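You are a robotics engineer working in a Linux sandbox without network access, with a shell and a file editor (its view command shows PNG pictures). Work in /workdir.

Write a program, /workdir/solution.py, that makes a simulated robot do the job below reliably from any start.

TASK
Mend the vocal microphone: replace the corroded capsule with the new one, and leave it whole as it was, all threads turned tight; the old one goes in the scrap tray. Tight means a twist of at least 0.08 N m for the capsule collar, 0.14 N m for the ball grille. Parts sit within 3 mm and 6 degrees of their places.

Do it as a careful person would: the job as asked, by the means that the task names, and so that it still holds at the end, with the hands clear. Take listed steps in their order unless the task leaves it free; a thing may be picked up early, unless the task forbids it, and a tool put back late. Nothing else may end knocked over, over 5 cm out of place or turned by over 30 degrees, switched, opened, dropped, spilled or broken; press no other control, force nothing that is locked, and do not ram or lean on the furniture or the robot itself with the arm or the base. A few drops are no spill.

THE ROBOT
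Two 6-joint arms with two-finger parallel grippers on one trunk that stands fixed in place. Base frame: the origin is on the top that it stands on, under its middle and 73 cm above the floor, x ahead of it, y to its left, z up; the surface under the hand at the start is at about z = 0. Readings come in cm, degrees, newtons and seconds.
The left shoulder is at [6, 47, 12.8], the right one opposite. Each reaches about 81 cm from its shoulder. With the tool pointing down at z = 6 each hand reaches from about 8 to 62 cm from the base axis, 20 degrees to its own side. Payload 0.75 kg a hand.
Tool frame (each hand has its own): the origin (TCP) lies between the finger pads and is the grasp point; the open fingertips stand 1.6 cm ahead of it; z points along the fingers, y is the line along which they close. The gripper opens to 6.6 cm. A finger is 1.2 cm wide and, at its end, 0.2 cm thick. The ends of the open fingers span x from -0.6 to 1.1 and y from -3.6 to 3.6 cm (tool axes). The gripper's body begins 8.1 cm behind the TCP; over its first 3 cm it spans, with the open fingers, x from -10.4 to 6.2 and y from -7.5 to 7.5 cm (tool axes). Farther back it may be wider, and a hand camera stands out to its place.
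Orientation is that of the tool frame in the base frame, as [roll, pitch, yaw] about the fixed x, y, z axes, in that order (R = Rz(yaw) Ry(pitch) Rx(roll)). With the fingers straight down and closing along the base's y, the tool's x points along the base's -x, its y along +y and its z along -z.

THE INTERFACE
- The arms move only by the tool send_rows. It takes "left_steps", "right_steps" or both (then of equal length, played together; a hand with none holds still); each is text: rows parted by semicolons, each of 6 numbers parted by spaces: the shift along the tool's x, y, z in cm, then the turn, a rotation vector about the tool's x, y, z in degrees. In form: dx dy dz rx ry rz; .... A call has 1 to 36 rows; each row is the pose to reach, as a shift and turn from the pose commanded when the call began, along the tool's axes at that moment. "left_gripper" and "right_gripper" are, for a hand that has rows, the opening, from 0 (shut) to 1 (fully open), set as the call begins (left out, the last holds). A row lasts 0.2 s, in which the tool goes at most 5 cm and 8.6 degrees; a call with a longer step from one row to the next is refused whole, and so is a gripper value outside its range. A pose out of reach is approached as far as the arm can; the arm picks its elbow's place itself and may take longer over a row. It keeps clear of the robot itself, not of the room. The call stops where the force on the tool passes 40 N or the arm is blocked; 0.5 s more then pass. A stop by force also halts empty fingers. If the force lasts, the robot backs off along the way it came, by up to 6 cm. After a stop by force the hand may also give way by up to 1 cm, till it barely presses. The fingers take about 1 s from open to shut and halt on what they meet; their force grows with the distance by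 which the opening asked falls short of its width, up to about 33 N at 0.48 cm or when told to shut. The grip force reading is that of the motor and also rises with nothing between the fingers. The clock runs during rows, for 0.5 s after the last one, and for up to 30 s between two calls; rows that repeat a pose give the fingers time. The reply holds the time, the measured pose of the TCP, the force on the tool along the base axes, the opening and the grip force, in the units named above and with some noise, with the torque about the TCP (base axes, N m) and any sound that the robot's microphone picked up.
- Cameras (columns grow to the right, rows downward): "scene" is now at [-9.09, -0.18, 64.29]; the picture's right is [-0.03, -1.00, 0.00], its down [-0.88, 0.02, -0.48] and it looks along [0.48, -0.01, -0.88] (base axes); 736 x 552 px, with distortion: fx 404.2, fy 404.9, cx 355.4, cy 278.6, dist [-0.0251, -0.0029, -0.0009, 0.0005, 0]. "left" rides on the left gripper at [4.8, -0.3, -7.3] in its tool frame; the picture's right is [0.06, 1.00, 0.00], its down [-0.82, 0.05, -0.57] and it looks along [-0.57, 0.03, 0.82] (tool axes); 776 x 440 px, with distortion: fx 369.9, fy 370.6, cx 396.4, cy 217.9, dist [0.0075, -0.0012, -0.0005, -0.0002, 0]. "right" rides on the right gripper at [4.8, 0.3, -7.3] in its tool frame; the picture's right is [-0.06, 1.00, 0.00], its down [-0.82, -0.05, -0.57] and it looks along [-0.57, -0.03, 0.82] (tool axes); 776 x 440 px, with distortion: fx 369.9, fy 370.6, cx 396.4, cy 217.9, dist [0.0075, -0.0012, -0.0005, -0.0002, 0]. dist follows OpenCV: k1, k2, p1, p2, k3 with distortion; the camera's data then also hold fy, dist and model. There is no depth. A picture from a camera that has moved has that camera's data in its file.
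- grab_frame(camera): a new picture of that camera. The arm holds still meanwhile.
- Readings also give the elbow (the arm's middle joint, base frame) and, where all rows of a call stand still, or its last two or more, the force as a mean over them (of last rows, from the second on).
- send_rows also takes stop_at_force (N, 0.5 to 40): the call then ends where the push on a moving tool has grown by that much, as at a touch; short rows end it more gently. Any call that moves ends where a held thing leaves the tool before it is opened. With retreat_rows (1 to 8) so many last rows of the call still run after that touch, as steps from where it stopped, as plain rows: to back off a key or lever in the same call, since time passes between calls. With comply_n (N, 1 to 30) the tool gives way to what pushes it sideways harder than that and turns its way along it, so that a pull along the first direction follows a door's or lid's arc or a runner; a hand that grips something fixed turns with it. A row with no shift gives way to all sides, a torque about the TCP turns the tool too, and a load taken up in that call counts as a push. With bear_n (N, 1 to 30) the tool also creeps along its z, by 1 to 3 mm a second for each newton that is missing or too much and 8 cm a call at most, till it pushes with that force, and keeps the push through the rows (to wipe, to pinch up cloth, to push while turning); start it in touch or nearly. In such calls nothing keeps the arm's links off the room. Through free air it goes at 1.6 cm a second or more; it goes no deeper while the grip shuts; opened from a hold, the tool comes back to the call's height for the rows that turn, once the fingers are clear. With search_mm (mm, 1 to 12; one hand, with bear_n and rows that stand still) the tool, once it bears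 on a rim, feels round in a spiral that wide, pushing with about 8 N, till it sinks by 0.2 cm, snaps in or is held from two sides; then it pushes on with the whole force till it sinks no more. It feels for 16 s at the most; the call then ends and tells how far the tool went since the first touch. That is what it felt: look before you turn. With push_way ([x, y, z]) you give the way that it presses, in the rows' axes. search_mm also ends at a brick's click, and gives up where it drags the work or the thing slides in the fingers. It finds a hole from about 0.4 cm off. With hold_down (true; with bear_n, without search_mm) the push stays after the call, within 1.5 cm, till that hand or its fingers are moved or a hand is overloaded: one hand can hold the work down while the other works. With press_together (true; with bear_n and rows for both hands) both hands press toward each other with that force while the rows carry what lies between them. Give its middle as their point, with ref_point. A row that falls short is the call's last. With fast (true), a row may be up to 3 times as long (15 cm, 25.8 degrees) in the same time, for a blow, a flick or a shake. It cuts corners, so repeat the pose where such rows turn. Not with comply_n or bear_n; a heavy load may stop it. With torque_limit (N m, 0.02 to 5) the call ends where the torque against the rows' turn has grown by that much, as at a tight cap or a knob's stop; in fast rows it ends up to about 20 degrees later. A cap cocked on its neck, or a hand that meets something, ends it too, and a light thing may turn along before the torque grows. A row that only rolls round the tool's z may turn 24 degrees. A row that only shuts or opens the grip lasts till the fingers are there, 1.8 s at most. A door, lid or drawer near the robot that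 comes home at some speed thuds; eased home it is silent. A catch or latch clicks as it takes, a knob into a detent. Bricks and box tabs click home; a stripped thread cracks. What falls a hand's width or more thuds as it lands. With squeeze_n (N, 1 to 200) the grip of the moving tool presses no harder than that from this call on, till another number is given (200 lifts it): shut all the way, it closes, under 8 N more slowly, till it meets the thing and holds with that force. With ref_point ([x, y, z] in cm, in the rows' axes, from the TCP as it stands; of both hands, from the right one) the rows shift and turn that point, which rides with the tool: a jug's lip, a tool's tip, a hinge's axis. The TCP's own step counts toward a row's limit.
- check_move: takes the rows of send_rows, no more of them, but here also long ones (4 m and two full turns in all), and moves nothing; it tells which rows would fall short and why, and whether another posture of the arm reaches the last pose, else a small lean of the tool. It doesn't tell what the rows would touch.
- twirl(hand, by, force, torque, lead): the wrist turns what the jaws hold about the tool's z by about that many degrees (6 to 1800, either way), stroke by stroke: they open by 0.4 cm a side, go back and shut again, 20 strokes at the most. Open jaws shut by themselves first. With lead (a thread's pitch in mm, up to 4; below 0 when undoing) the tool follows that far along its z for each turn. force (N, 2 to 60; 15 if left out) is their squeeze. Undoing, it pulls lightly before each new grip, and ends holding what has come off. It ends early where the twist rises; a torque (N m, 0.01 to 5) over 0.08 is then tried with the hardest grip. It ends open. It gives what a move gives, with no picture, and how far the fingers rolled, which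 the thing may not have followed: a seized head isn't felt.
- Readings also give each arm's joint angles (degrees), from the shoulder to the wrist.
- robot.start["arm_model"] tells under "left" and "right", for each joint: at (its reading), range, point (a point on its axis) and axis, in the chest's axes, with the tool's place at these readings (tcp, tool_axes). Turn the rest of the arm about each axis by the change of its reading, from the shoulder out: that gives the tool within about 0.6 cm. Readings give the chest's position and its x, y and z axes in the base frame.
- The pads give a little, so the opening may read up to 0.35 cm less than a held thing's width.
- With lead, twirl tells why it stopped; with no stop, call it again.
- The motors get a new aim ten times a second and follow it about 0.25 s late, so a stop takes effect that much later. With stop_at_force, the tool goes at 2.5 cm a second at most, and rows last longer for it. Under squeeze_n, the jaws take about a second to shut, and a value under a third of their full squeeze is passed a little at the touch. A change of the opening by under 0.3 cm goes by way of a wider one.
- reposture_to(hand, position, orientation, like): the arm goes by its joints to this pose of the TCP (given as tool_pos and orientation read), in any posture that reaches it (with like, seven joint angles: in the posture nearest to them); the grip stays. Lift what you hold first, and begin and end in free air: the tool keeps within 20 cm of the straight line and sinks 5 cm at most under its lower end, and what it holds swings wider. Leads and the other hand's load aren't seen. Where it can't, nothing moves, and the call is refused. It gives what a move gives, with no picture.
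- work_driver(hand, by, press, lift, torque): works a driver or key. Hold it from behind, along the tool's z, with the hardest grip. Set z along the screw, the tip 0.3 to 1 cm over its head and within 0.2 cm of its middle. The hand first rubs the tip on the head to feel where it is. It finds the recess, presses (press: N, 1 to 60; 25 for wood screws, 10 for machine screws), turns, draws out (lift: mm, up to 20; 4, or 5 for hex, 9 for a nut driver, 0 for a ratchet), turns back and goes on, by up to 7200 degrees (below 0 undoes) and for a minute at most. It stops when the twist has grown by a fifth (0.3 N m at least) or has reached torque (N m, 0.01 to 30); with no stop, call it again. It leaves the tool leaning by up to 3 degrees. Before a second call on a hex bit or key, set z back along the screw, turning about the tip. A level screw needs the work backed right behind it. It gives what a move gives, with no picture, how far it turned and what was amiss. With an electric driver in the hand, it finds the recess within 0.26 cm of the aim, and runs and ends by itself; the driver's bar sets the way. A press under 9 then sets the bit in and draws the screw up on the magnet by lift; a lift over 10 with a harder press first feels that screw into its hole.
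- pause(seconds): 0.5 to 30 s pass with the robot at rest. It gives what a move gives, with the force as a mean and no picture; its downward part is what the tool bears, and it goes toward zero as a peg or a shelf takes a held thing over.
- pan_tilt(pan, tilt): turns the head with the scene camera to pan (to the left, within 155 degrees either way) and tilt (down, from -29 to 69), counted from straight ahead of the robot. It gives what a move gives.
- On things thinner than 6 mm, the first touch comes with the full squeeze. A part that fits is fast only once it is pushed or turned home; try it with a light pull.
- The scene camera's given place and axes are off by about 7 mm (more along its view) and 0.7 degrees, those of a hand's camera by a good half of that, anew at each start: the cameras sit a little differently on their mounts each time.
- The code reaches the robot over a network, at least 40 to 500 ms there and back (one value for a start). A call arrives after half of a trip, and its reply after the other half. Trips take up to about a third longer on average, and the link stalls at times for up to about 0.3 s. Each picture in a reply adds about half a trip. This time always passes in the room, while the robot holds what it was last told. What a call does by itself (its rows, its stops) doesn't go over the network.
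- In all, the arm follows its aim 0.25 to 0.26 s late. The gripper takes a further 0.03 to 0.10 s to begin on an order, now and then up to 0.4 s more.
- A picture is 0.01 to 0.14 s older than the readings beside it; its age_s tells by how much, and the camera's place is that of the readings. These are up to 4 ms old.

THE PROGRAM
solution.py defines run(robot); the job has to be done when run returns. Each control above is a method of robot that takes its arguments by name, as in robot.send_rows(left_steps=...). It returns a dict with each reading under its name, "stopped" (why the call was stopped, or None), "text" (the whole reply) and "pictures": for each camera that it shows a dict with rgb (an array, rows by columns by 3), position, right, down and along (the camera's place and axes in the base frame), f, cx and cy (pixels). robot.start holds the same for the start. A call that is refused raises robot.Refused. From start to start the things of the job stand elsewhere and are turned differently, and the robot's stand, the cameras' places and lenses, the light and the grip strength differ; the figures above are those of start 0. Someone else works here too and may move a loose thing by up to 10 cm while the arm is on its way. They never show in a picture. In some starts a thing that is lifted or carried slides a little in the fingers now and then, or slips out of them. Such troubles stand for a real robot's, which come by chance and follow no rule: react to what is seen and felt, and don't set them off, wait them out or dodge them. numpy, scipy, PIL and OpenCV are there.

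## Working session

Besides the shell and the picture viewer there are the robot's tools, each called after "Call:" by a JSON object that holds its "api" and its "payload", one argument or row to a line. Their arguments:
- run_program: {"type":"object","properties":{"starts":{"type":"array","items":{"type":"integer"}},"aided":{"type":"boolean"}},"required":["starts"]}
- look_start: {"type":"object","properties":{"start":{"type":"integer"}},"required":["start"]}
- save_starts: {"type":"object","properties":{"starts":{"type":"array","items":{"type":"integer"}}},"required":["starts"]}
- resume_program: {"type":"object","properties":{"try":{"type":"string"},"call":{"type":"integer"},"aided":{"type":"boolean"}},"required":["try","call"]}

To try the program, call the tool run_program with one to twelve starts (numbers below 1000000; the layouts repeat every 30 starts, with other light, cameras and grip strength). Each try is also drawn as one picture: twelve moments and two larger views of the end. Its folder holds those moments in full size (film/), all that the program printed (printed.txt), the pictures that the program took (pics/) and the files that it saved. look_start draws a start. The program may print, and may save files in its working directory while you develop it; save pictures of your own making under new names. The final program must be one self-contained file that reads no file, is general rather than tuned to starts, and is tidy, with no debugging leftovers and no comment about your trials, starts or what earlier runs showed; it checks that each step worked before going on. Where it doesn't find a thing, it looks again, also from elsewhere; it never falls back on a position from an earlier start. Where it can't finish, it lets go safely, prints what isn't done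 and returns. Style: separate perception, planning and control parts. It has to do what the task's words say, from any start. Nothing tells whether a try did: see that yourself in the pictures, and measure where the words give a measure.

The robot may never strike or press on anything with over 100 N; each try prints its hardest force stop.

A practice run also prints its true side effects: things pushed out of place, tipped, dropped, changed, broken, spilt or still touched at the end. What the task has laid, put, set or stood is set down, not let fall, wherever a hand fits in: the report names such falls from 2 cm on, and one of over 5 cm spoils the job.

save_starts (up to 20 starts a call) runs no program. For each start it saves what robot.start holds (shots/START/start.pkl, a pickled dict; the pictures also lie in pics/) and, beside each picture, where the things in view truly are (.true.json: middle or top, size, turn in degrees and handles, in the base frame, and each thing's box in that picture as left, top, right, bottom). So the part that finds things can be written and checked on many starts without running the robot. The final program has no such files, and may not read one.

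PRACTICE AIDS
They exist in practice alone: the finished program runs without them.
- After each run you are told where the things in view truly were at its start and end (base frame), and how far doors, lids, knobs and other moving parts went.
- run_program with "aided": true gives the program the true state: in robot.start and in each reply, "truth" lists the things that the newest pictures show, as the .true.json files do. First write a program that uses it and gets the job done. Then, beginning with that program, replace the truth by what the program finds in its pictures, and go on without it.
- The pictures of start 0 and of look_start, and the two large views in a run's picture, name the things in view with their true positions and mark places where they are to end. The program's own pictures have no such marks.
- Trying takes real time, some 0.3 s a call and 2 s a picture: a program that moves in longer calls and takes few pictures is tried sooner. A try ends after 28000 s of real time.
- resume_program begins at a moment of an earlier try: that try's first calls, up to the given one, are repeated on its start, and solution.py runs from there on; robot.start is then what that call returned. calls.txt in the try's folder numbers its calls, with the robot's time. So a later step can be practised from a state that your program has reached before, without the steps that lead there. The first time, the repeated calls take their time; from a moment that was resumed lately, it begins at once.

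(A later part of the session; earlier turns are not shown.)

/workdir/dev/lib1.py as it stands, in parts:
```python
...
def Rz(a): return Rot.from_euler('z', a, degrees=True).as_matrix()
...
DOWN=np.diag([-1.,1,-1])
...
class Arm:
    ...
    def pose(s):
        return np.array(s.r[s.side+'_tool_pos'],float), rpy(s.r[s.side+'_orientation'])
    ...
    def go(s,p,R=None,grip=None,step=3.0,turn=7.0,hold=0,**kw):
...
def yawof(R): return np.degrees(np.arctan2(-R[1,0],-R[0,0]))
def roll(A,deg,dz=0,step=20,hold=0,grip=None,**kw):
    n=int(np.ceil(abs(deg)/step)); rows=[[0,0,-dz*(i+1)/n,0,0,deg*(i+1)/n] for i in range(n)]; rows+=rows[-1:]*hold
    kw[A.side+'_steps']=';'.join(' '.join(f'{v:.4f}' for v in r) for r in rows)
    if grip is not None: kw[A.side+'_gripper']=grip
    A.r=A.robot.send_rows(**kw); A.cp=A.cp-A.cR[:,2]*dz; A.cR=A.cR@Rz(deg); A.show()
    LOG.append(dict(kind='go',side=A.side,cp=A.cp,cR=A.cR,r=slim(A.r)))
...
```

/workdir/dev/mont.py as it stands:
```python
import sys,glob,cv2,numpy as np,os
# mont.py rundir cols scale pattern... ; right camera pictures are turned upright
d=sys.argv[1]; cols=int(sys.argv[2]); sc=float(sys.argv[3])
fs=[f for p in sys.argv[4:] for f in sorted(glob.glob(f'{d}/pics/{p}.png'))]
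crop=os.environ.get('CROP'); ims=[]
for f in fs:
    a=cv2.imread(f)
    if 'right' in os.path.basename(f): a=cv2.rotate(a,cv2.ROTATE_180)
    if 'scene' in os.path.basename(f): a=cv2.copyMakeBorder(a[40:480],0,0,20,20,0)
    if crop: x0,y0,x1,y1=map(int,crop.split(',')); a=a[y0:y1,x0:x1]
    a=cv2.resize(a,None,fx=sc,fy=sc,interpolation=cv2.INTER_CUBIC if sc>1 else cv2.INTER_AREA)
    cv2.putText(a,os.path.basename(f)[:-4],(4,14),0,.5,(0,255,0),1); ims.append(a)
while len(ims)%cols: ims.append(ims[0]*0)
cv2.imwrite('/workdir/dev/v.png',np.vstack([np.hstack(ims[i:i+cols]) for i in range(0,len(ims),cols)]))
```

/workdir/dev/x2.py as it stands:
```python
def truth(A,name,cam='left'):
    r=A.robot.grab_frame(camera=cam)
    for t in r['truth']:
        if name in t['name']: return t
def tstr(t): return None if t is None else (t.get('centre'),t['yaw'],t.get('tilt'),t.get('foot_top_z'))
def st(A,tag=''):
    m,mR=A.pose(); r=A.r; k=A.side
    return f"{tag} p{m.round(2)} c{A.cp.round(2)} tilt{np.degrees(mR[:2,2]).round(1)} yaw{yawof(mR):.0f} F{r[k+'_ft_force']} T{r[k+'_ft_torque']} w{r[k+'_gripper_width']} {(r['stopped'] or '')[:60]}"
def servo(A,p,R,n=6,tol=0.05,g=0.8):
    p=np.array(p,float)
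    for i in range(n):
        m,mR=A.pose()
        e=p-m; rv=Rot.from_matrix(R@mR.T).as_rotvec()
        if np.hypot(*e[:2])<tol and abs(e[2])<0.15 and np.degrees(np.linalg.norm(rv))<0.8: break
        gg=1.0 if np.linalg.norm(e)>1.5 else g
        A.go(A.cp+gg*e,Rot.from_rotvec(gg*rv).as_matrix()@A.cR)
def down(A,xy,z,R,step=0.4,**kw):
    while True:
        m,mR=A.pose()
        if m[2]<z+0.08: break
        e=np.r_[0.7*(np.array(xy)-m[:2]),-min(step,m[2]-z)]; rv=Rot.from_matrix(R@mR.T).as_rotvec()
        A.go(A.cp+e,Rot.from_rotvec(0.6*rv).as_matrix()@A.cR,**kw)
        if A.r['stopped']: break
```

```bash
cd /workdir && cat dev/lib1.py dev/x2.py > solution.py && cat >> solution.py <<'E'
def run(robot):
    A=Arm.__new__(Arm); A.robot=robot; A.side='left'; A.quiet=True
    A.r=robot.pause(seconds=0.5); A.cp=np.array([19.65,9.91,18.85]); A.cR=A.pose()[1]
    off=np.array([-0.5,-0.1])
    xy=np.array([19.8,10])-off
    servo(A,[*xy,18.5],DOWN); down(A,xy,17.6,DOWN,step=0.45)
    A.go(A.cp+[0,0,-2.1],step=0.25,hold=2)
    print('    ',st(A,'in'),tstr(truth(A,'new caps')))
    A.go(A.cp,grip=0.6,hold=3); A.go(A.cp+[0,0,5],step=1);  print('    ',st(A,'up'),tstr(truth(A,'new caps')))
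    R=Rz(60)@DOWN
    A.go([18.9,31.8,20],DOWN);A.go([18.9,31.8,8],DOWN); servo(A,[18.9,31.8,5],DOWN)
    t=truth(A,'collar'); print(tstr(t))
    down(A,np.array(t['centre'][:2])+[0.1,0.1],1.8,DOWN,step=0.8); print(st(A,'down'))
    A.go(A.cp,grip=0,squeeze_n=20,hold=5); print(st(A,'grip'),tstr(truth(A,'collar')))
    A.go(A.cp+[0,0,19]); A.go([19.8,10,20],DOWN); servo(A,[19.8,10,19],DOWN)
    t=truth(A,'collar'); print(st(A,'over'),tstr(t)); off=np.array(t['centre'][:2])-A.pose()[0][:2]
    for d in [(0,0),(0.15,0),(0,0.15),(0.25,0),(0,-0.25),(-0.35,0),(0,0)]:
        xy=np.array([19.8,10])-off+d
        servo(A,[*xy,19.2],DOWN); down(A,xy,18.5,DOWN,step=0.35)
        t=truth(A,'collar'); print(d,st(A,'over'),tstr(t))
        A.go(A.cp+[0,0,-3.7],step=0.25,hold=2)
        print('    ',st(A,'in'),tstr(truth(A,'collar')),tstr(truth(A,'new caps')))
        A.go(A.cp+[0,0,5],step=1)
E
```

```text
(no output)
```

Call:
{"api": "resume_program", "payload": {
  "try": "016_start8",
  "call": 239,
  "aided": true
}}

```text
start 8: the program ran to its end; ended at 537 s after 128 calls; force stops 0; side effects: vocal collar is still touched; picture: runs/018_start8/film.png
truly, at the start (base frame, cm): new capsule middle [16.3, 17.1, 2.0], turned 74.0 degrees; ball grille middle [19.8, 10.0, 15.1], turned -90.0 degrees; scrap tray top [12.6, -1.2, 0.4], turned -65.0 degrees; diffuser leaflet middle [56.7, -42.0, 13.3], turned -90.0 degrees; diffuser frame middle [27.3, -42.0, 1.6], turned -90.0 degrees; extra long block middle [40.8, -25.5, 5.3], turned -91.0 degrees; medium block middle [24.8, -58.5, 2.8], turned -99.0 degrees; microphone leaflet middle [42.6, 9.9, 13.3], turned -90.0 degrees; short block middle [32.8, -25.5, 1.5], turned -91.0 degrees; long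 block middle [24.8, -25.5, 4.0], turned -83.0 degrees; capsule stand middle [16.8, 23.0, 1.3], turned -90.0 degrees; extra long block middle [32.8, -17.5, 5.3], turned -85.0 degrees; short block middle [40.8, -17.5, 1.5], turned -94.0 degrees; long block middle [24.8, -17.5, 4.0], turned -94.0 degrees; short block middle [16.8, -25.5, 1.5], turned -83.0 degrees
truly, at the end (base frame, cm): pop filter middle [25.4, 29.4, 1.5], turned -117.0 degrees; new capsule middle [19.8, 10.0, 14.5], turned 120.0 degrees; capsule collar middle [19.1, 10.1, 20.1], turned -18.0 degrees; ball grille middle [26.7, 23.9, 2.9], turned -81.0 degrees; corroded capsule middle [11.1, 28.7, 2.0], turned -120.0 degrees; scrap tray top [12.6, -1.2, 0.4], turned -65.0 degrees; scrap tray middle [12.6, -1.2, 1.4], turned -65.0 degrees; long block middle [24.8, -17.5, 4.0], turned -94.0 degrees; medium block middle [16.8, -17.5, 2.8], turned -88.0 degrees; extra long block middle [32.8, -17.5, 5.3], turned -85.0 degrees; capsule stand middle [16.8, 23.0, 1.3], turned -90.0 degrees; long block middle [24.8, -25.5, 4.0], turned -83.0 degrees; microphone leaflet middle [42.6, 9.9, 13.3], turned -90.0 degrees; short block middle [16.8, -25.5, 1.5], turned -83.0 degrees; extra long block middle [40.8, -25.5, 5.3], turned -91.0 degrees; diffuser frame middle [27.3, -42.0, 1.6], turned -90.0 degrees
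19.7, 10.0, 17.3], -18.0, 0, [16.6, 17.9])
     in p[20.07 10.13 15.32] c[20.17 10.07 15.2 ] tilt[ 0.1 -0.9] yaw-0 F[0.1, -1.3, 10.1] T[0.25, 0.13, 0.02] w2.67  ([19.8, 10.0, 14.1], -17.0, 0, [13.4, 14.7]) ([19.8, 10.0, 14.5], 120.0, 0, [12.5, 16.4])
(0.15, 0) over p[20.28 10.21 18.44] c[20.34 10.15 19.37] tilt[ 0.  -0.1] yaw0 F[3.8, -6.9, 1.8] T[0.16, 0.11, -0.02] w2.66  ([20.0, 10.1, 17.1], -15.0, 1, [16.4, 17.7])
     in p[20.09 10.12 15.72] c[20.34 10.15 15.67] tilt[ 0.4 -1.2] yaw-0 F[0.0, 0.0, 3.2] T[0.15, 0.11, -0.03] w2.66  ([19.8, 10.0, 14.4], -16.0, 5, [13.5, 15.2]) ([19.8, 10.0, 14.5], 120.0, 0, [12.5, 16.4])
(0, 0.15) over p[20.07 10.19 18.34] c[20.06 10.06 18.68] tilt[-0.1 -0.2] yaw-0 F[-1.7, 5.3, -1.7] T[-0.19, -0.06, 0.0] w2.66  ([19.7, 10.1, 16.9], -15.0, 5, [16.1, 17.8])
     in p[20.07 10.13 15.43] c[20.06 10.06 14.98] tilt[ 0.2 -0.5] yaw-0 F[-0.1, -0.8, 13.3] T[0.3, 0.13, -0.04] w2.66  ([19.8, 10.0, 14.1], -15.0, 0, [13.4, 14.7]) ([19.8, 10.0, 14.5], 120.0, 0, [12.5, 16.4])
(0.25, 0) over p[20.35 10.12 18.56] c[20.48 10.14 18.73] tilt[ 0.1 -0.2] yaw-0 F[0.1, -0.1, 2.7] T[0.14, 0.08, 0.05] w2.66  ([20.1, 10.0, 17.0], -15.0, 1, [16.3, 17.6])
     in p[20.27 10.06 15.28] c[20.48 10.14 15.03] tilt[ 0.6 -0.4] yaw0 F[0.2, 0.2, 6.9] T[0.17, 0.11, 0.0] w2.64  ([19.7, 9.9, 14.8], -15.0, 9, [13.9, 15.7]) ([19.8, 10.0, 14.5], 120.0, 0, [12.5, 16.4])
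(0, -0.25) over p[20.17  9.84 18.57] c[20.26  9.87 18.49] tilt[ 0.  -0.2] yaw0 F[-0.9, -1.1, 2.0] T[0.23, 0.1, 0.02] w2.64  ([19.6, 9.7, 18.1], -15.0, 9, [17.2, 19.0])
     in p[20.45 10.02 15.47] c[20.26  9.87 14.79] tilt[ 0.5 -0.3] yaw1 F[0.9, 1.9, 16.3] T[0.41, 0.23, -0.02] w2.34  ([19.9, 9.9, 16.1], -15.0, 6, [15.2, 16.9]) ([19.8, 10.0, 14.5], 120.0, 0, [12.5, 16.4])
(-0.35, 0) over p[19.79 10.14 18.56] c[19.88 10.02 18.79] tilt[ 0.4 -0.3] yaw-0 F[0.3, 0.2, 0.9] T[0.02, -0.04, -0.01] w2.34  ([19.2, 10.0, 19.2], -15.0, 6, [18.3, 20.0])
     in p[19.93 10.   15.71] c[19.88 10.02 15.09] tilt[ 0.4 -0.8] yaw0 F[0.0, 0.8, 16.2] T[0.37, 0.1, 0.03] w2.31  ([19.1, 9.9, 16.5], -17.0, 27, [15.1, 17.9]) ([19.8, 10.0, 14.5], 120.0, 0, [12.5, 16.4])
(0, 0) over p[20.05 10.06 18.55] c[20.11 10.13 19.41] tilt[ 0.  -0.2] yaw0 F[3.4, -7.8, 1.4] T[0.19, 0.05, 0.0] w2.31  ([19.2, 9.9, 19.3], -17.0, 27, [17.9, 20.7])
     in p[20.13 10.1  15.64] c[20.11 10.13 15.71] tilt[ 0.5 -1.5] yaw0 F[0.7, -3.1, 4.3] T[0.19, 0.05, 0.02] w2.31  ([19.3, 10.0, 16.4], -17.0, 27, [15.0, 17.8]) ([19.8, 10.0, 14.5], 120.0, 0, [12.5, 16.4])
```

```bash
cd /workdir && head -8 runs/018_start8/printed.txt; cat runs/018_start8/calls.txt | sed -n '240,305p' | awk '{printf "%s %s %s | ", $1,$2,$4}'; ls runs/018_start8/pics | grep png | tr '\n' ' '; CROP=238,60,538,330 python3 dev/mont.py runs/018_start8 5 1.1 '*_left'
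```

```text
     in p[20.25 10.13 15.89] c[20.32 10.16 15.64] tilt[ 0.1 -0.6] yaw-0 F[2.2, -1.5, 9.1] T[0.16, 0.09, 0.01] w1.71  ([19.8, 10.0, 14.5], 120.0, 0, [12.5, 16.4])
     up p[20.22 10.26 19.39] c[20.32 10.16 20.64] tilt[-0.5  1.1] yaw-0 F[-0.3, 0.2, -4.0] T[-0.21, 0.02, 0.05] w3.99  ([19.8, 10.0, 14.5], 120.0, 0, [12.5, 16.4])
([18.9, 31.8, 0.7], -18.0, 0, [0.0, 1.3])
down p[19.   31.93  1.8 ] c[19.11 32.07  1.94] tilt[-0.   0.4] yaw0 F[-0.5, -0.3, 2.8] T[0.17, 0.12, -0.07] w3.99 
grip p[18.99 31.93  1.79] c[19.11 32.07  1.94] tilt[-0.   0.4] yaw0 F[0.0, 0.0, 5.6] T[0.12, 0.04, -0.05] w2.67  ([18.9, 31.8, 0.7], -17.0, 0, [0.0, 1.3])
over p[19.83 10.   18.97] c[19.66  9.94 19.09] tilt[-0.1  0.1] yaw0 F[1.1, -2.0, 2.8] T[0.11, 0.05, 0.0] w2.67  ([19.5, 9.9, 17.7], -18.0, 0, [17.1, 18.4])
(0, 0) over p[20.05 10.12 18.51] c[20.17 10.07 18.9 ] tilt[-0.2 -0.1] yaw0 F[1.3, -4.3, 2.1] T[0.21, 0.01, -0.01] w2.67  ([19.7, 10.0, 17.3], -18.0, 0, [16.6, 17.9])
     in p[20.07 10.13 15.32] c[20.17 10.07 15.2 ] tilt[ 0.1 -0.9] yaw-0 F[0.1, -1.3, 10.1] T[0.25, 0.13, 0.02] w2.67  ([19.8, 10.0, 14.1], -17.0, 0, [13.4, 14.7]) ([19.8, 10.0, 14.5], 120.0, 0, [12.5, 16.4])
240 415.9 pause | 241 416.7 send_rows | 242 417.4 send_rows | 243 418.2 send_rows | 244 419.0 send_rows | 245 419.8 send_rows | 246 420.5 send_rows | 247 423.3 send_rows | 248 423.4 grab_frame | 249 426.1 send_rows | 250 427.6 send_rows | 251 427.7 grab_frame | 252 429.9 send_rows | 253 431.3 send_rows | 254 432.3 send_rows | 255 433.1 send_rows | 256 433.8 send_rows | 257 434.6 send_rows | 258 435.4 send_rows | 259 436.2 send_rows | 260 436.2 grab_frame | 261 437.1 send_rows | 262 437.8 send_rows | 263 438.6 send_rows | 264 439.4 send_rows | 265 440.2 send_rows | 266 442.5 send_rows | 267 442.6 grab_frame | 268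 444.6 send_rows | 269 446.8 send_rows | 270 447.6 send_rows | 271 448.3 send_rows | 272 449.1 send_rows | 273 449.2 grab_frame | 274 450.1 send_rows | 275 450.8 send_rows | 276 451.6 send_rows | 277 452.4 send_rows | 278 453.2 send_rows | 279 453.9 send_rows | 280 454.7 send_rows | 281 455.5 send_rows | 282 456.3 send_rows | 283 456.3 grab_frame | 284 460.4 send_rows | 285 460.4 grab_frame | 286 460.6 grab_frame | 287 462.4 send_rows | 288 463.1 send_rows | 289 463.9 send_rows | 290 464.7 send_rows | 291 465.5 send_rows | 292 466.2 send_rows | 293 467.0 send_rows | 294 467.1 grab_frame | 295 471.1 send_rows | 296 471.1 grab_frame | 297 471.3 grab_frame | 298 472.9 send_rows | 299 473.6 send_rows | 300 474.4 send_rows | 301 475.2 send_rows | 302 476.0 send_rows | 303 476.8 send_rows | 304 477.5 send_rows | 305 478.3 send_rows | 271_left.png 280_left.png 283_left.png 292_left.png 300_left.png 306_left.png 316_left.png 319_left.png 320_left.png 328_left.png 330_left.png 331_left.png 343_left.png 346_left.png 347_left.png 359_left.png 361_left.png 362_left.png 375_left.png 378_left.png 379_left.png 391_left.png 393_left.png 394_left.png 399_left.png 401_left.png 402_left.png 
```

View /workdir/dev/v.png

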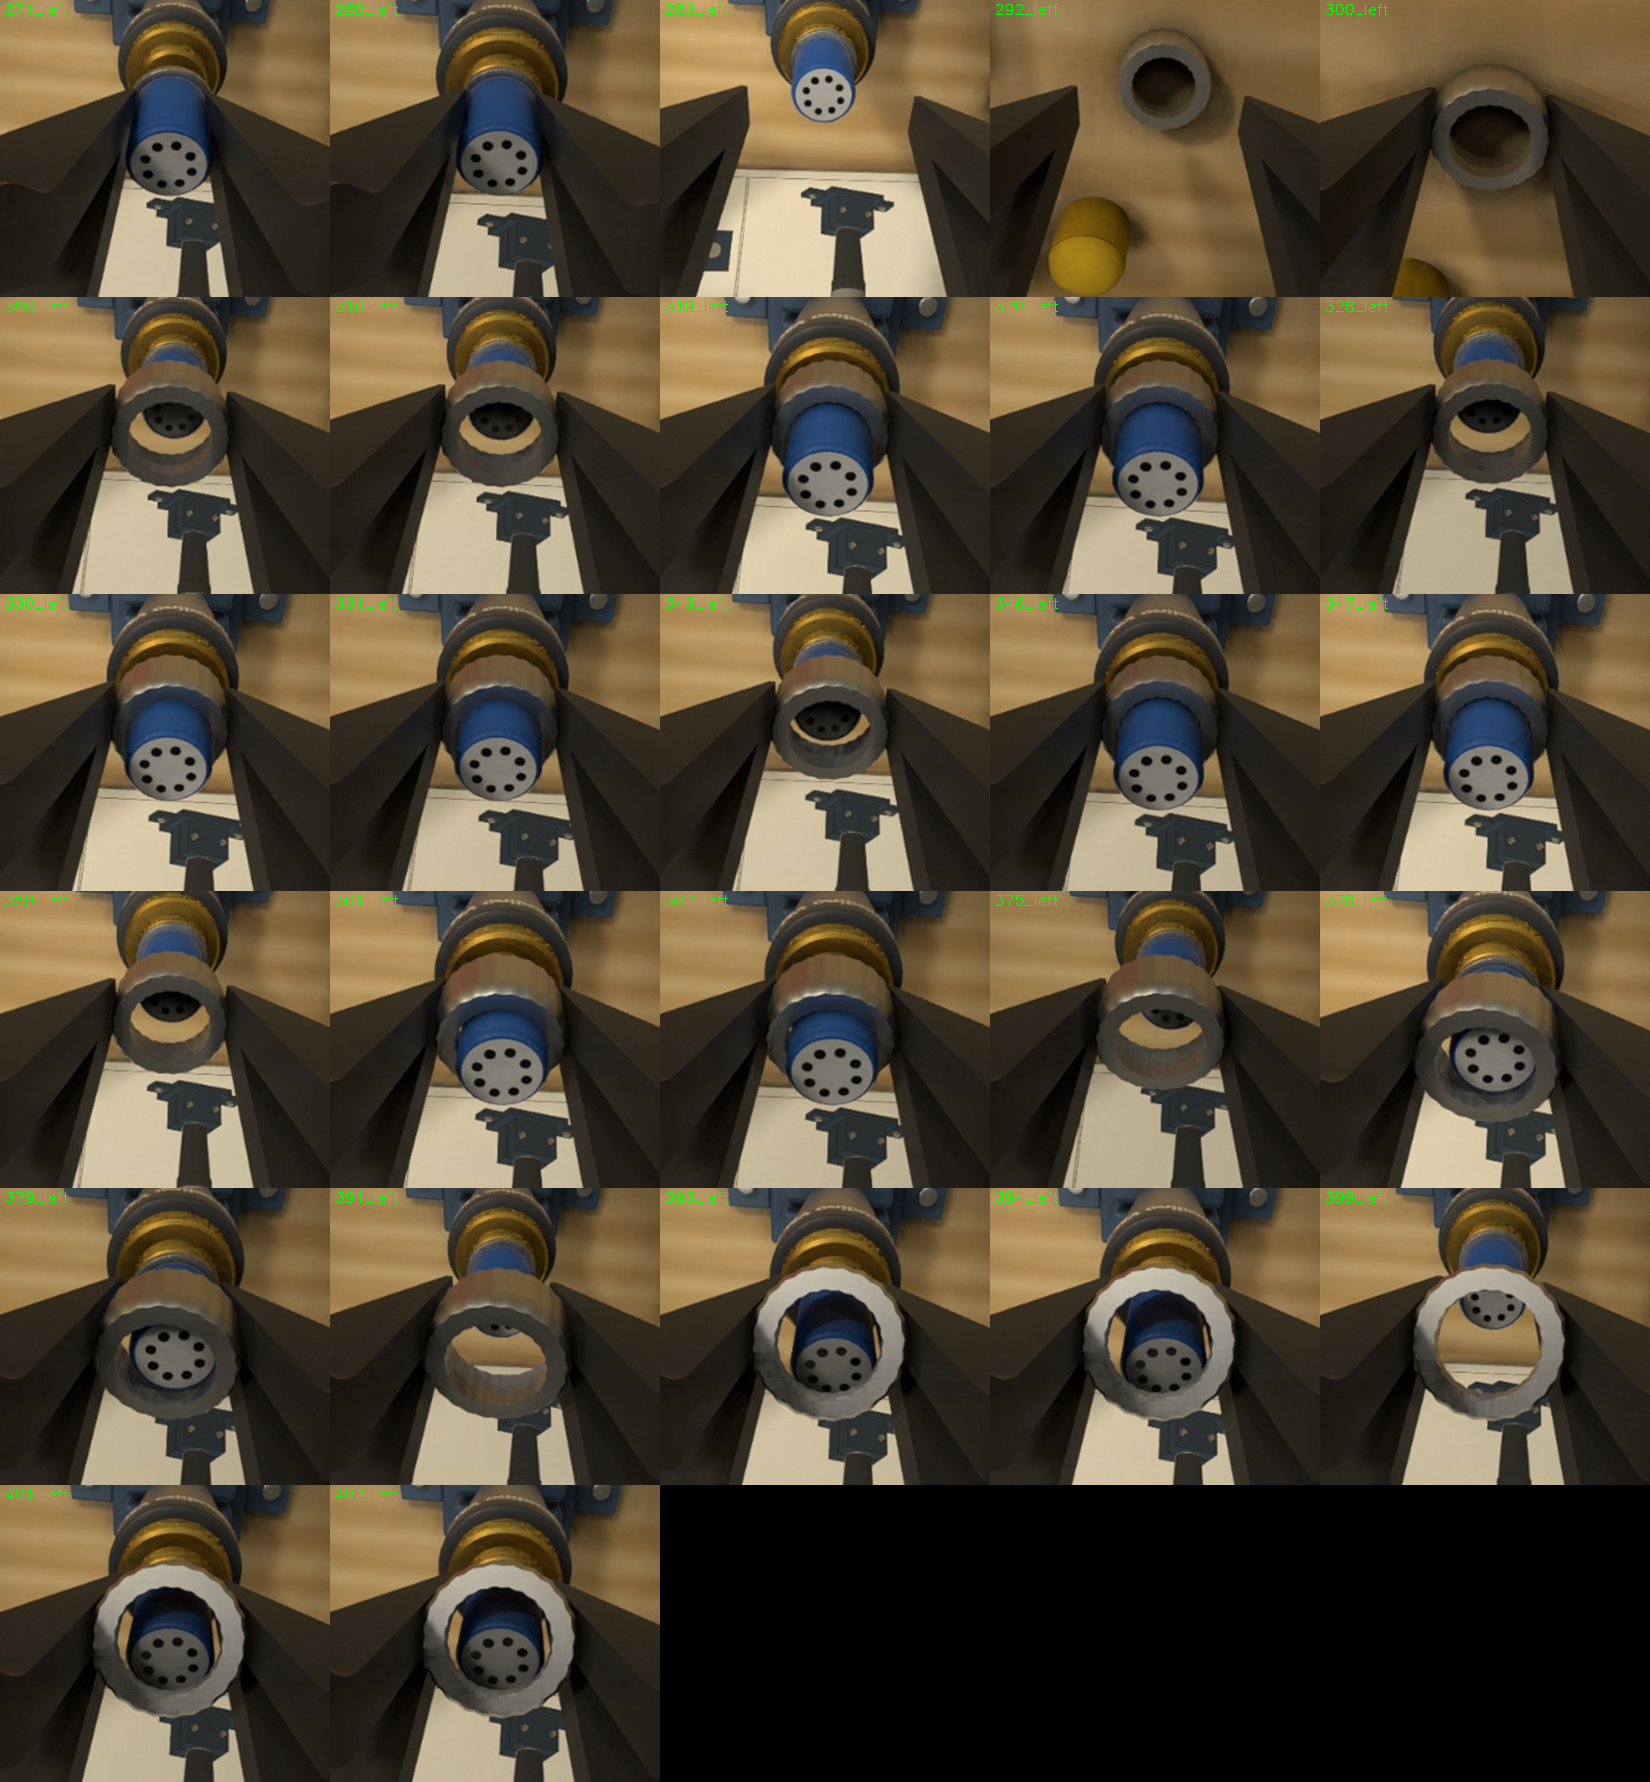

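```bash
cd /workdir && cat dev/lib1.py dev/x2.py > solution.py && cat >> solution.py <<'E'
def run(robot):
    A=Arm.__new__(Arm); A.robot=robot; A.side='left'; A.quiet=True
    A.r=robot.pause(seconds=0.5); A.cp=np.array([20.17,10.07,15.2]); A.cR=DOWN
    A.go(A.cp+[0,0,0.3],grip=0.6,hold=3); print(st(A,'open'),tstr(truth(A,'collar')))
    P=np.array([19.95,10.1,15.2])
    for k in range(8):
        R=Rz(70)@DOWN
        if k: roll(A,-170)
        else: A.go(A.cp,R)
        servo(A,P,R,n=4,tol=0.07)
        A.go(A.cp,grip=0,squeeze_n=8,hold=5); print(st(A,'grip'))
        T=[]
        if k<6:
            roll(A,170,dz=-0.05,step=12)
        else:
            for i in range(17):
                roll(A,10,step=5,hold=2); t=truth(A,'collar'); T.append((round(yawof(A.pose()[1])),t['yaw'],A.r['left_ft_torque'][2]))
            print(T)
        print(st(A,'turn'),tstr(truth(A,'collar')))
        A.go(A.cp,grip=0.6,hold=2)
        P[2]-=0.04
E
```

```text
(no output)
```

Call:
{"api": "resume_program", "payload": {
  "try": "018_start8",
  "call": 286,
  "aided": true
}}

```text
start 8: the program ran to its end; ended at 608 s after 129 calls; force stops 0; side effects: none; picture: runs/019_start8/film.png
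truly, at the start (base frame, cm): new capsule middle [16.3, 17.1, 2.0], turned 74.0 degrees; ball grille middle [19.8, 10.0, 15.1], turned -90.0 degrees; scrap tray top [12.6, -1.2, 0.4], turned -65.0 degrees; diffuser leaflet middle [56.7, -42.0, 13.3], turned -90.0 degrees; diffuser frame middle [27.3, -42.0, 1.6], turned -90.0 degrees; extra long block middle [40.8, -25.5, 5.3], turned -91.0 degrees; medium block middle [24.8, -58.5, 2.8], turned -99.0 degrees; microphone leaflet middle [42.6, 9.9, 13.3], turned -90.0 degrees; short block middle [32.8, -25.5, 1.5], turned -91.0 degrees; long block middle [24.8, -25.5, 4.0], turned -83.0 degrees; capsule stand middle [16.8, 23.0, 1.3], turned -90.0 degrees; extra long block middle [32.8, -17.5, 5.3], turned -85.0 degrees; short block middle [40.8, -17.5, 1.5], turned -94.0 degrees; long block middle [24.8, -17.5, 4.0], turned -94.0 degrees; short block middle [16.8, -25.5, 1.5], turned -83.0 degrees
truly, at the end (base frame, cm): pop filter middle [25.4, 29.4, 1.5], turned -117.0 degrees; new capsule middle [19.8, 10.0, 14.5], turned 118.0 degrees; capsule collar middle [19.8, 10.0, 13.8], turned -18.0 degrees; ball grille middle [26.7, 23.9, 2.9], turned -81.0 degrees; corroded capsule middle [11.1, 28.7, 2.0], turned -120.0 degrees; scrap tray top [12.6, -1.2, 0.4], turned -65.0 degrees; scrap tray middle [12.6, -1.2, 1.4], turned -65.0 degrees; long block middle [24.8, -17.5, 4.0], turned -94.0 degrees; medium block middle [16.8, -17.5, 2.8], turned -88.0 degrees; capsule stand middle [16.8, 23.0, 1.3], turned -90.0 degrees; extra long block middle [32.8, -17.5, 5.3], turned -85.0 degrees; microphone leaflet middle [42.6, 9.9, 13.3], turned -90.0 degrees; long block middle [24.8, -25.5, 4.0], turned -83.0 degrees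; short block middle [16.8, -25.5, 1.5], turned -83.0 degrees; short block middle [40.8, -17.5, 1.5], turned -94.0 degrees; extra long block middle [40.8, -25.5, 5.3], turned -91.0 degrees
8, 1.1] T[-0.04, 0.0, 0.0] w2.68 
turn p[20.   10.16 15.09] c[20.08  9.87 15.42] tilt[-0.2  0.6] yaw-100 F[-1.0, 1.6, 1.1] T[0.23, -0.06, 0.01] w2.69  ([19.8, 10.0, 14.0], 6.0, 0, [13.3, 14.6])
grip p[19.99 10.1  15.23] c[19.98 10.06 16.07] tilt[ 0.2 -0.2] yaw70 F[1.7, -5.4, -0.5] T[0.11, -0.03, 0.01] w2.78 
turn p[20.   10.13 15.19] c[19.98 10.05 16.02] tilt[ 0.2 -0.2] yaw-100 F[4.0, -7.5, 0.9] T[0.19, 0.15, 0.08] w2.78  ([19.8, 10.0, 13.9], -164.0, 0, [13.3, 14.6])
grip p[19.99 10.09 15.22] c[19.98 10.05 16.02] tilt[ 0.3 -0.3] yaw70 F[2.2, -4.7, -0.5] T[0.25, -0.04, -0.01] w2.72 
turn p[20.   10.16 15.17] c[19.98 10.05 15.97] tilt[ 0.4 -0.3] yaw-100 F[1.8, -3.1, 0.5] T[0.18, 0.16, 0.05] w2.72  ([19.8, 10.0, 13.9], 28.0, 0, [13.2, 14.5])
grip p[19.97 10.02 14.92] c[20.16  9.82 15.39] tilt[0.  0.1] yaw70 F[-1.6, 4.4, 0.0] T[-0.2, -0.04, 0.0] w2.69 
turn p[20.01 10.15 14.89] c[20.16  9.82 15.34] tilt[-0.   0.4] yaw-99 F[-0.2, 2.8, 1.6] T[0.23, 0.09, 0.02] w2.68  ([19.8, 10.0, 13.8], -144.0, 0, [13.2, 14.5])
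grip p[20.04 10.2  14.78] c[19.92 10.18 15.65] tilt[-0.1  0.4] yaw70 F[3.1, -7.4, 0.5] T[0.21, -0.05, -0.02] w2.75 
turn p[19.98 10.04 14.78] c[19.92 10.18 15.6 ] tilt[ 0.1 -0. ] yaw-100 F[1.9, -6.8, -0.5] T[-0.03, -0.07, -0.02] w2.75  ([19.8, 10.0, 13.8], 48.0, 0, [13.2, 14.5])
grip p[19.92  9.91 15.13] c[20.08  9.81 16.14] tilt[ 0.2 -0.3] yaw70 F[0.8, -1.5, -0.9] T[-0.03, 0.03, 0.02] w2.67 
[(60, 42.0, 0.01), (50, 32.0, 0.06), (40, 23.0, 0.08), (30, 14.0, 0.04), (21, 7.0, 0.09), (11, 1.0, 0.15), (0, -2.0, 0.09), (-10, -3.0, 0.14), (-19, -7.0, 0.21), (-29, -16.0, 0.29), (-38, -18.0, 0.37), (-48, -18.0, 0.41), (-57, -18.0, 0.46), (-68, -18.0, 0.34), (-78, -18.0, 0.2), (-88, -18.0, 0.05), (-99, -18.0, -0.01)]
turn p[20.28 11.83 15.19] c[20.08  9.81 16.14] tilt[-0.6  2.5] yaw-99 F[-7.7, 29.4, 7.4] T[-0.15, 0.07, -0.01] w0.57  ([19.8, 10.0, 13.8], -18.0, 0, [13.1, 14.4])
grip p[20.01 10.09 14.87] c[20.03  9.81 15.16] tilt[-0.2  0.2] yaw70 F[-1.8, 5.2, -0.1] T[-0.17, 0.03, 0.0] w2.71 
[(61, 19.0, -0.03), (51, 9.0, 0.04), (41, 0.0, 0.1), (31, -8.0, 0.1), (21, -8.0, 0.07), (11, -9.0, 0.07), (1, -9.0, 0.15), (-9, -9.0, 0.23), (-19, -10.0, 0.22), (-28, -18.0, 0.35), (-40, -18.0, 0.02), (-49, -18.0, 0.06), (-60, -18.0, 0.02), (-69, -18.0, 0.1), (-79, -18.0, 0.04), (-89, -18.0, 0.06), (-99, -18.0, 0.12)]
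turn p[20.01 10.08 14.73] c[20.03  9.81 15.16] tilt[-0.1  0.3] yaw-99 F[-3.5, 7.1, -0.4] T[-0.2, -0.05, 0.12] w2.71  ([19.8, 10.0, 13.8], -18.0, 0, [13.1, 14.4])
```

```bash
cd /workdir && head -4 runs/019_start8/printed.txt | cut -c1-200; cat dev/lib1.py dev/x2.py > solution.py && cat >> solution.py <<'E'
def snd(A): return [l for l in A.r['text'].split('\n') if not l.startswith(('right_','left_','chest','head','t:'))]
def run(robot):
    A=Arm.__new__(Arm); A.robot=robot; A.side='left'; A.quiet=True
    A.r=robot.pause(seconds=0.5); A.cp=np.array([20.17,10.07,15.2]); A.cR=DOWN
    A.go(A.cp+[0,0,0.3],grip=0.6,hold=3)
    P=np.array([19.97,10.1,15.2])
    for k in range(7):
        R=Rz(70)@DOWN
        if k: roll(A,-170)
        else: A.go(A.cp,R)
        servo(A,P,R,n=4,tol=0.07)
        A.go(A.cp,grip=0,squeeze_n=200,hold=5)
        T=[]
        if k<6:
            roll(A,170,dz=-0.05,step=12,torque_limit=0.2)
        else:
            for i in range(34):
                roll(A,4,step=4,hold=2); t=truth(A,'collar'); T.append((round(yawof(A.pose()[1])),t['yaw'],A.r['left_ft_torque'][2],*snd(A)))
            print(T)
        print(st(A,'turn'),tstr(truth(A,'collar')))
        A.go(A.cp,grip=0.6,hold=2)
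        P[2]-=0.04
E
```

```text
open p[20.08 10.15 15.28] c[20.17 10.07 15.5 ] tilt[ 0.1 -0.8] yaw-0 F[0.2, 2.5, 0.3] T[-0.17, -0.07, 0.04] w3.98  ([19.8, 10.0, 14.1], -17.0, 0, [13.4, 14.7])
grip p[20.   10.08 15.19] c[20.08  9.87 15.52] tilt[-0.1  0.4] yaw70 F[-2.5, 4.2, 0.5] T[-0.23, -0.02, 0.0] w2.74 
turn p[20.02 10.13 15.14] c[20.08  9.87 15.47] tilt[-0.2  0.4] yaw-99 F[-2.8, 7.7, 0.4] T[-0.16, -0.05, 0.04] w2.74  ([19.8, 10.0, 14.0], 174.0, 0, [13.4, 14.7])
grip p[19.98 10.06 15.14] c[20.08  9.87 15.47] tilt[-0.4  0.5] yaw70 F[-1.3, 2.8, 1.1] T[-0.04, 0.0, 0.0] w2.68 
```

Call:
{"api": "resume_program", "payload": {
  "try": "018_start8",
  "call": 286,
  "aided": true
}}

```text
start 8: the program ran to its end; ended at 580 s after 112 calls; force stops 0; side effects: none; picture: runs/020_start8/film.png
truly, at the start (base frame, cm): new capsule middle [16.3, 17.1, 2.0], turned 74.0 degrees; ball grille middle [19.8, 10.0, 15.1], turned -90.0 degrees; scrap tray top [12.6, -1.2, 0.4], turned -65.0 degrees; diffuser leaflet middle [56.7, -42.0, 13.3], turned -90.0 degrees; diffuser frame middle [27.3, -42.0, 1.6], turned -90.0 degrees; extra long block middle [40.8, -25.5, 5.3], turned -91.0 degrees; medium block middle [24.8, -58.5, 2.8], turned -99.0 degrees; microphone leaflet middle [42.6, 9.9, 13.3], turned -90.0 degrees; short block middle [32.8, -25.5, 1.5], turned -91.0 degrees; long block middle [24.8, -25.5, 4.0], turned -83.0 degrees; capsule stand middle [16.8, 23.0, 1.3], turned -90.0 degrees; extra long block middle [32.8, -17.5, 5.3], turned -85.0 degrees; short block middle [40.8, -17.5, 1.5], turned -94.0 degrees; long block middle [24.8, -17.5, 4.0], turned -94.0 degrees; short block middle [16.8, -25.5, 1.5], turned -83.0 degrees
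truly, at the end (base frame, cm): pop filter middle [25.4, 29.4, 1.5], turned -117.0 degrees; new capsule middle [19.8, 10.0, 14.5], turned 120.0 degrees; capsule collar middle [19.8, 10.0, 13.8], turned -18.0 degrees; ball grille middle [26.7, 23.9, 2.9], turned -81.0 degrees; corroded capsule middle [11.1, 28.7, 2.0], turned -120.0 degrees; scrap tray top [12.6, -1.2, 0.4], turned -65.0 degrees; scrap tray middle [12.6, -1.2, 1.4], turned -65.0 degrees; long block middle [24.8, -17.5, 4.0], turned -94.0 degrees; medium block middle [16.8, -17.5, 2.8], turned -88.0 degrees; capsule stand middle [16.8, 23.0, 1.3], turned -90.0 degrees; extra long block middle [32.8, -17.5, 5.3], turned -85.0 degrees; microphone leaflet middle [42.6, 9.9, 13.3], turned -90.0 degrees; long block middle [24.8, -25.5, 4.0], turned -83.0 degrees; short block middle [16.8, -25.5, 1.5], turned -83.0 degrees; short block middle [40.8, -17.5, 1.5], turned -94.0 degrees; short block middle [32.8, -25.5, 1.5], turned -91.0 degrees
's z of: [280.0, -60.0]"), (39, 18.0, 0.05, "left joints allow a turn about the tool's z of: [280.0, -60.0]"), (35, 14.0, 0.06, "left joints allow a turn about the tool's z of: [270.0, -70.0]"), (31, 10.0, 0.08, "left joints allow a turn about the tool's z of: [270.0, -70.0]"), (27, 6.0, 0.07, "left joints allow a turn about the tool's z of: [270.0, -80.0]"), (23, 2.0, 0.09, "left joints allow a turn about the tool's z of: [260.0, -80.0]"), (19, -1.0, 0.13, "left joints allow a turn about the tool's z of: [260.0, -80.0]"), (15, -4.0, 0.12, "left joints allow a turn about the tool's z of: [250.0, -90.0]"), (11, -6.0, 0.07, "left joints allow a turn about the tool's z of: [250.0, -90.0]"), (8, -9.0, 0.18, "left joints allow a turn about the tool's z of: [250.0, -100.0]"),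 (4, -13.0, 0.16, "left joints allow a turn about the tool's z of: [240.0, -100.0]"), (0, -16.0, 0.18, "left joints allow a turn about the tool's z of: [240.0, -100.0]"), (-3, -18.0, 0.32, "left joints allow a turn about the tool's z of: [230.0, -110.0]"), (-6, -18.0, 0.45, "left joints allow a turn about the tool's z of: [230.0, -110.0]"), (-11, -18.0, 0.44, "left joints allow a turn about the tool's z of: [230.0, -120.0]"), (-15, -18.0, 0.38, "left joints allow a turn about the tool's z of: [220.0, -120.0]"), (-21, -18.0, 0.19, "left joints allow a turn about the tool's z of: [220.0, -120.0]"), (-24, -18.0, 0.23, "left joints allow a turn about the tool's z of: [210.0, -130.0]"), (-28, -18.0, 0.32, "left joints allow a turn about the tool's z of: [210.0, -130.0]"), (-31, -18.0, 0.43, "left joints allow a turn about the tool's z of: [210.0, -140.0]"), (-35, -18.0, 0.41, "left joints allow a turn about the tool's z of: [200.0, -140.0]"), (-41, -18.0, 0.12, "left joints allow a turn about the tool's z of: [200.0, -140.0]"), (-44, -18.0, 0.28, "left joints allow a turn about the tool's z of: [190.0, -150.0]"), (-48, -18.0, 0.36, "left joints allow a turn about the tool's z of: [190.0, -150.0]"), (-50, -18.0, 0.73, "left joints allow a turn about the tool's z of: [190.0, -160.0]"), (-57, -18.0, 0.12, "left joints allow a turn about the tool's z of: [180.0, -160.0]"), (-61, -18.0, 0.13, "left joints allow a turn about the tool's z of: [180.0, -160.0]"), (-65, -18.0, 0.2, "left joints allow a turn about the tool's z of: [170.0, -170.0]")]
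turn p[19.45 11.29 14.97] c[20.   10.02 15.78] tilt[-1.1  2.8] yaw-65 F[-9.2, 21.0, 8.5] T[0.38, 0.01, 0.2] w1.96  ([19.8, 10.0, 13.8], -18.0, 0, [13.1, 14.4])
```

```bash
cd /workdir && sed -e "s/, \"left joints allow[^\"]*\"//g" runs/020_start8/printed.txt | cut -c1-1200; python3 dev/mont.py runs/020_start8 4 0.5 '3[5-9][05]_left' '4*[05]_left'
```

```text
turn p[20.01 10.15 15.16] c[20.08  9.87 15.5 ] tilt[-0.1  0.2] yaw-100 F[-2.5, 6.3, 0.9] T[0.13, -0.24, 0.0] w2.69  ([19.8, 10.0, 14.0], 174.0, 0, [13.4, 14.7])
turn p[20.02 10.16 15.14] c[20.08  9.87 15.45] tilt[-0.1  0.5] yaw-99 F[-0.4, 2.2, 5.8] T[0.27, -0.12, 0.02] w2.65  ([19.8, 10.0, 14.0], 6.0, 0, [13.3, 14.6])
turn p[20.02 10.18 14.91] c[20.06  9.96 15.4 ] tilt[-0.1  0.4] yaw-100 F[-0.3, 0.6, 0.1] T[0.05, -0.25, -0.01] w2.65  ([19.8, 10.0, 13.9], -165.0, 0, [13.3, 14.6])
turn p[19.99 10.17 14.88] c[20.03  9.94 15.48] tilt[0.  0.3] yaw-99 F[1.2, -2.0, 1.5] T[0.26, -0.24, -0.03] w2.68  ([19.8, 10.0, 13.9], 26.0, 0, [13.2, 14.5])
turn p[19.99 10.04 14.89] c[20.04 10.07 15.81] tilt[0.1 0.1] yaw-100 F[0.5, -2.0, -4.4] T[-0.2, -0.13, 0.01] w2.63  ([19.8, 10.0, 13.9], -144.0, 0, [13.2, 14.5])
turn p[20.03 10.16 14.88] c[20.04 10.07 15.76] tilt[0.  0.2] yaw-100 F[1.4, -3.1, -1.7] T[0.13, 0.0, 0.03] w2.7  ([19.8, 10.0, 13.8], 47.0, 0, [13.2, 14.5])
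[(67, 45.0, 0.04), (63, 42.0, 0.01), (59, 37.0, 0.05), (55, 33.0, 0.04), (51, 29.0, 0.04), (47, 26.0, 0.03), (43, 22.0, 0.03), (39, 18.0, 0.05), (35, 14.0, 0.06), (31, 10.0, 0.08), (27, 6.0, 0.07), (23, 2.0, 0.09), (19, -1.0, 0.13), (15, -4.0, 0.12), (11, -6.0, 0.07), (8, -9.0, 0.18), (4, -13.0, 0.16), (0, -16.0, 0.18), (-3, -18.0, 0.32), (-6, -18.0, 0.45), (-11, -18.0, 0.44), (-15, -18.0, 0.38), (-21, -18.0, 0.19), (-24, -18.0, 0.23), (-28, -18.0, 0.32), (-31, -18.0, 0.43), (-35, -18.0, 0.41), (-41, -18.0, 0.12), (-44, -18.0, 0.28), (-48, -18.0, 0.36), (-50, -18.0, 0.73), (-57, -18.0, 0.12), (-61, -18.0, 0.13), (-65, -18.0, 0.2)]
turn p[19.45 11.29 14.97] c[20.   10.02 15.78] tilt[-1.1  2.8] yaw-65 F[-9.2, 21.0, 8.5] T[0.38, 0.01, 0.2] w1.96  ([19.8, 10.0, 13.8], -18.0, 0, [13.1, 14.4])
```

```bash
cd /workdir && tail -1 runs/020_start8/calls.txt
cat dev/lib1.py dev/x2.py > solution.py && cat >> solution.py <<'E'
def run(robot):
    A=Arm.__new__(Arm); A.robot=robot; A.side='left'; A.quiet=True
    A.r=robot.pause(seconds=0.5); A.cp=np.array([20.0,10.02,15.78]); A.cR=A.pose()[1]
    A.go(A.cp,grip=0.7,hold=3); A.go(A.cp+[0,0,5],step=1); print(st(A,'up'),tstr(truth(A,'collar')))
    A.go([25.4,29.4,20],DOWN);A.go([25.4,29.4,8],DOWN); servo(A,[25.4,29.4,6],DOWN)
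    t=truth(A,'filter'); print(tstr(t))
    down(A,np.array(t['centre'][:2])+[0.1,0.1],1.9,DOWN,step=0.8); print(st(A,'down'))
    A.go(A.cp,grip=0,squeeze_n=12,hold=5); print(st(A,'grip'),tstr(truth(A,'filter')))
    A.go(A.cp+[0,0,19]); A.go([19.8,10,20.5],DOWN); servo(A,[19.8,10,19.8],DOWN)
    t=truth(A,'filter'); print(st(A,'over'),tstr(t)); off=np.array(t['centre'][:2])-A.pose()[0][:2]
    for d in [(0,0),(0.1,0),(0,0.15),(-0.15,0),(0,-0.25),(0.25,0),(0,0)]:
        xy=np.array([19.8,10])-off+d
        servo(A,[*xy,19.6],DOWN); down(A,xy,18.9,DOWN,step=0.35)
        t=truth(A,'filter'); print(d,st(A,'over')[:30],tstr(t))
        A.go(A.cp+[0,0,-3.0],step=0.25,hold=2)
        print('    ',st(A,'in'),tstr(truth(A,'filter')))
        A.go(A.cp+[0,0,4],step=1)
E
```

```text
398 579.6 s send_rows
```

Call:
{"api": "resume_program", "payload": {
  "try": "020_start8",
  "call": 364,
  "aided": true
}}

```text
start 8: the program ran to its end; ended at 667 s after 113 calls; force stops 0; side effects: vocal filter is still touched; picture: runs/021_start8/film.png
truly, at the start (base frame, cm): new capsule middle [16.3, 17.1, 2.0], turned 74.0 degrees; ball grille middle [19.8, 10.0, 15.1], turned -90.0 degrees; scrap tray top [12.6, -1.2, 0.4], turned -65.0 degrees; diffuser leaflet middle [56.7, -42.0, 13.3], turned -90.0 degrees; diffuser frame middle [27.3, -42.0, 1.6], turned -90.0 degrees; extra long block middle [40.8, -25.5, 5.3], turned -91.0 degrees; medium block middle [24.8, -58.5, 2.8], turned -99.0 degrees; microphone leaflet middle [42.6, 9.9, 13.3], turned -90.0 degrees; short block middle [32.8, -25.5, 1.5], turned -91.0 degrees; long block middle [24.8, -25.5, 4.0], turned -83.0 degrees; capsule stand middle [16.8, 23.0, 1.3], turned -90.0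 degrees; extra long block middle [32.8, -17.5, 5.3], turned -85.0 degrees; short block middle [40.8, -17.5, 1.5], turned -94.0 degrees; long block middle [24.8, -17.5, 4.0], turned -94.0 degrees; short block middle [16.8, -25.5, 1.5], turned -83.0 degrees
truly, at the end (base frame, cm): pop filter middle [19.8, 10.2, 20.5], turned -106.0 degrees; new capsule middle [19.8, 10.0, 14.5], turned 120.0 degrees; capsule collar middle [19.8, 10.0, 13.8], turned -16.0 degrees; ball grille middle [26.9, 22.8, 2.9], turned -81.0 degrees; corroded capsule middle [11.1, 28.7, 2.0], turned -120.0 degrees; scrap tray top [12.6, -1.2, 0.4], turned -65.0 degrees; scrap tray middle [12.6, -1.2, 1.4], turned -65.0 degrees; long block middle [24.8, -17.5, 4.0], turned -94.0 degrees; medium block middle [16.8, -17.5, 2.8], turned -88.0 degrees; extra long block middle [32.8, -17.5, 5.3], turned -85.0 degrees; capsule stand middle [16.8, 23.0, 1.3], turned -90.0 degrees; long block middle [24.8, -25.5, 4.0], turned -83.0 degrees; microphone leaflet middle [42.6, 9.9, 13.3], turned -90.0 degrees; short block middle [16.8, -25.5, 1.5], turned -83.0 degrees; extra long block middle [40.8, -25.5, 5.3], turned -91.0 degrees; diffuser frame middle [27.3, -42.0, 1.6], turned -90.0 degrees
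up p[20.   10.15 19.41] c[20.   10.02 20.78] tilt[-0.1  0.6] yaw-1 F[0.8, -1.4, -3.5] T[-0.2, -0.02, 0.03] w4.65  ([19.8, 10.0, 13.8], -16.0, 0, [13.1, 14.4])
([25.4, 29.4, 1.5], -117.0, 0, [0.0, 2.9])
down p[25.57 29.5   1.88] c[24.9  29.89  2.09] tilt[0.2 0.2] yaw0 F[1.1, 0.2, 3.7] T[0.01, 0.14, 0.02] w4.6 
grip p[25.46 29.5   1.71] c[24.9  29.89  2.09] tilt[-0.2  0.1] yaw-0 F[-1.0, 0.4, 1.4] T[0.04, -0.02, -0.01] w2.72  ([25.4, 29.4, 1.5], -117.0, 0, [0.0, 2.9])
over p[19.78  9.86 19.76] c[19.76  9.94 20.28] tilt[0.1 0. ] yaw0 F[1.5, -3.4, -0.7] T[-0.2, -0.03, 0.01] w2.72  ([19.5, 9.7, 19.4], -117.0, 0, [17.9, 20.9])
(0, 0) over p[20.05 10.09 18.93] c[20 ([19.7, 10.0, 18.6], -117.0, 1, [17.1, 20.1])
     in p[20.   10.2  16.56] c[20.   10.18 16.81] tilt[ 0.2 -0.6] yaw0 F[0.4, -2.6, 2.7] T[0.17, 0.11, 0.01] w2.72  ([19.7, 10.1, 16.2], -117.0, 0, [14.8, 17.7])
(0.1, 0) over p[20.16 10.15 18.8 ] c[20 ([19.9, 10.1, 18.4], -117.0, 0, [16.9, 19.8])
     in p[20.1  10.19 16.17] c[20.13 10.11 15.92] tilt[0.2 0.2] yaw0 F[0.2, -1.1, 10.9] T[0.24, 0.13, 0.02] w2.72  ([19.8, 10.1, 15.9], -117.0, 0, [14.4, 17.3])
(0, 0.15) over p[20.2  10.31 18.81] c[20 ([19.9, 10.2, 18.5], -117.0, 0, [17.1, 20.0])
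     in p[20.05 10.22 16.14] c[20.11 10.24 15.92] tilt[-0.  -0.1] yaw-0 F[0.7, 0.1, 10.3] T[0.22, 0.11, 0.01] w2.72  ([19.8, 10.1, 15.9], -117.0, 0, [14.4, 17.3])
(-0.15, 0) over p[19.9  10.23 18.85] c[19 ([19.6, 10.1, 18.6], -117.0, 0, [17.1, 20.0])
     in p[20.03 10.25 16.52] c[19.9  10.27 16.51] tilt[ 0.6 -1. ] yaw0 F[0.2, -2.3, 4.0] T[0.18, 0.08, 0.04] w2.72  ([19.8, 10.1, 16.2], -117.0, 1, [14.8, 17.7])
(0, -0.25) over p[20.06  9.88 18.7 ] c[20 ([19.8, 9.8, 18.4], -117.0, 1, [17.0, 19.9])
     in p[20.3   9.85 16.16] c[20.18  9.75 15.83] tilt[ 0.2 -0.4] yaw0 F[0.6, -0.5, 12.8] T[0.41, 0.17, 0.0] w2.32  ([20.1, 9.7, 17.7], -105.0, 7, [16.1, 19.3])
(0.25, 0) over p[20.3  10.18 18.86] c[20 ([20.1, 10.0, 20.4], -106.0, 8, [18.8, 22.1])
     in p[20.48  9.99 16.15] c[20.46 10.08 16.02] tilt[0.  0.1] yaw-0 F[-1.1, 1.2, 9.7] T[0.25, 0.17, -0.03] w2.33  ([20.3, 9.8, 17.7], -106.0, 8, [16.1, 19.3])
(0, 0) over p[20.06 10.25 18.89] c[20 ([19.8, 10.1, 20.5], -106.0, 7, [18.8, 22.1])
     in p[20.02 10.25 16.27] c[20.02 10.15 16.24] tilt[ 0.2 -0.7] yaw0 F[-0.1, -0.5, 3.5] T[0.13, 0.15, 0.02] w2.33  ([19.8, 10.1, 17.8], -106.0, 7, [16.2, 19.4])
```

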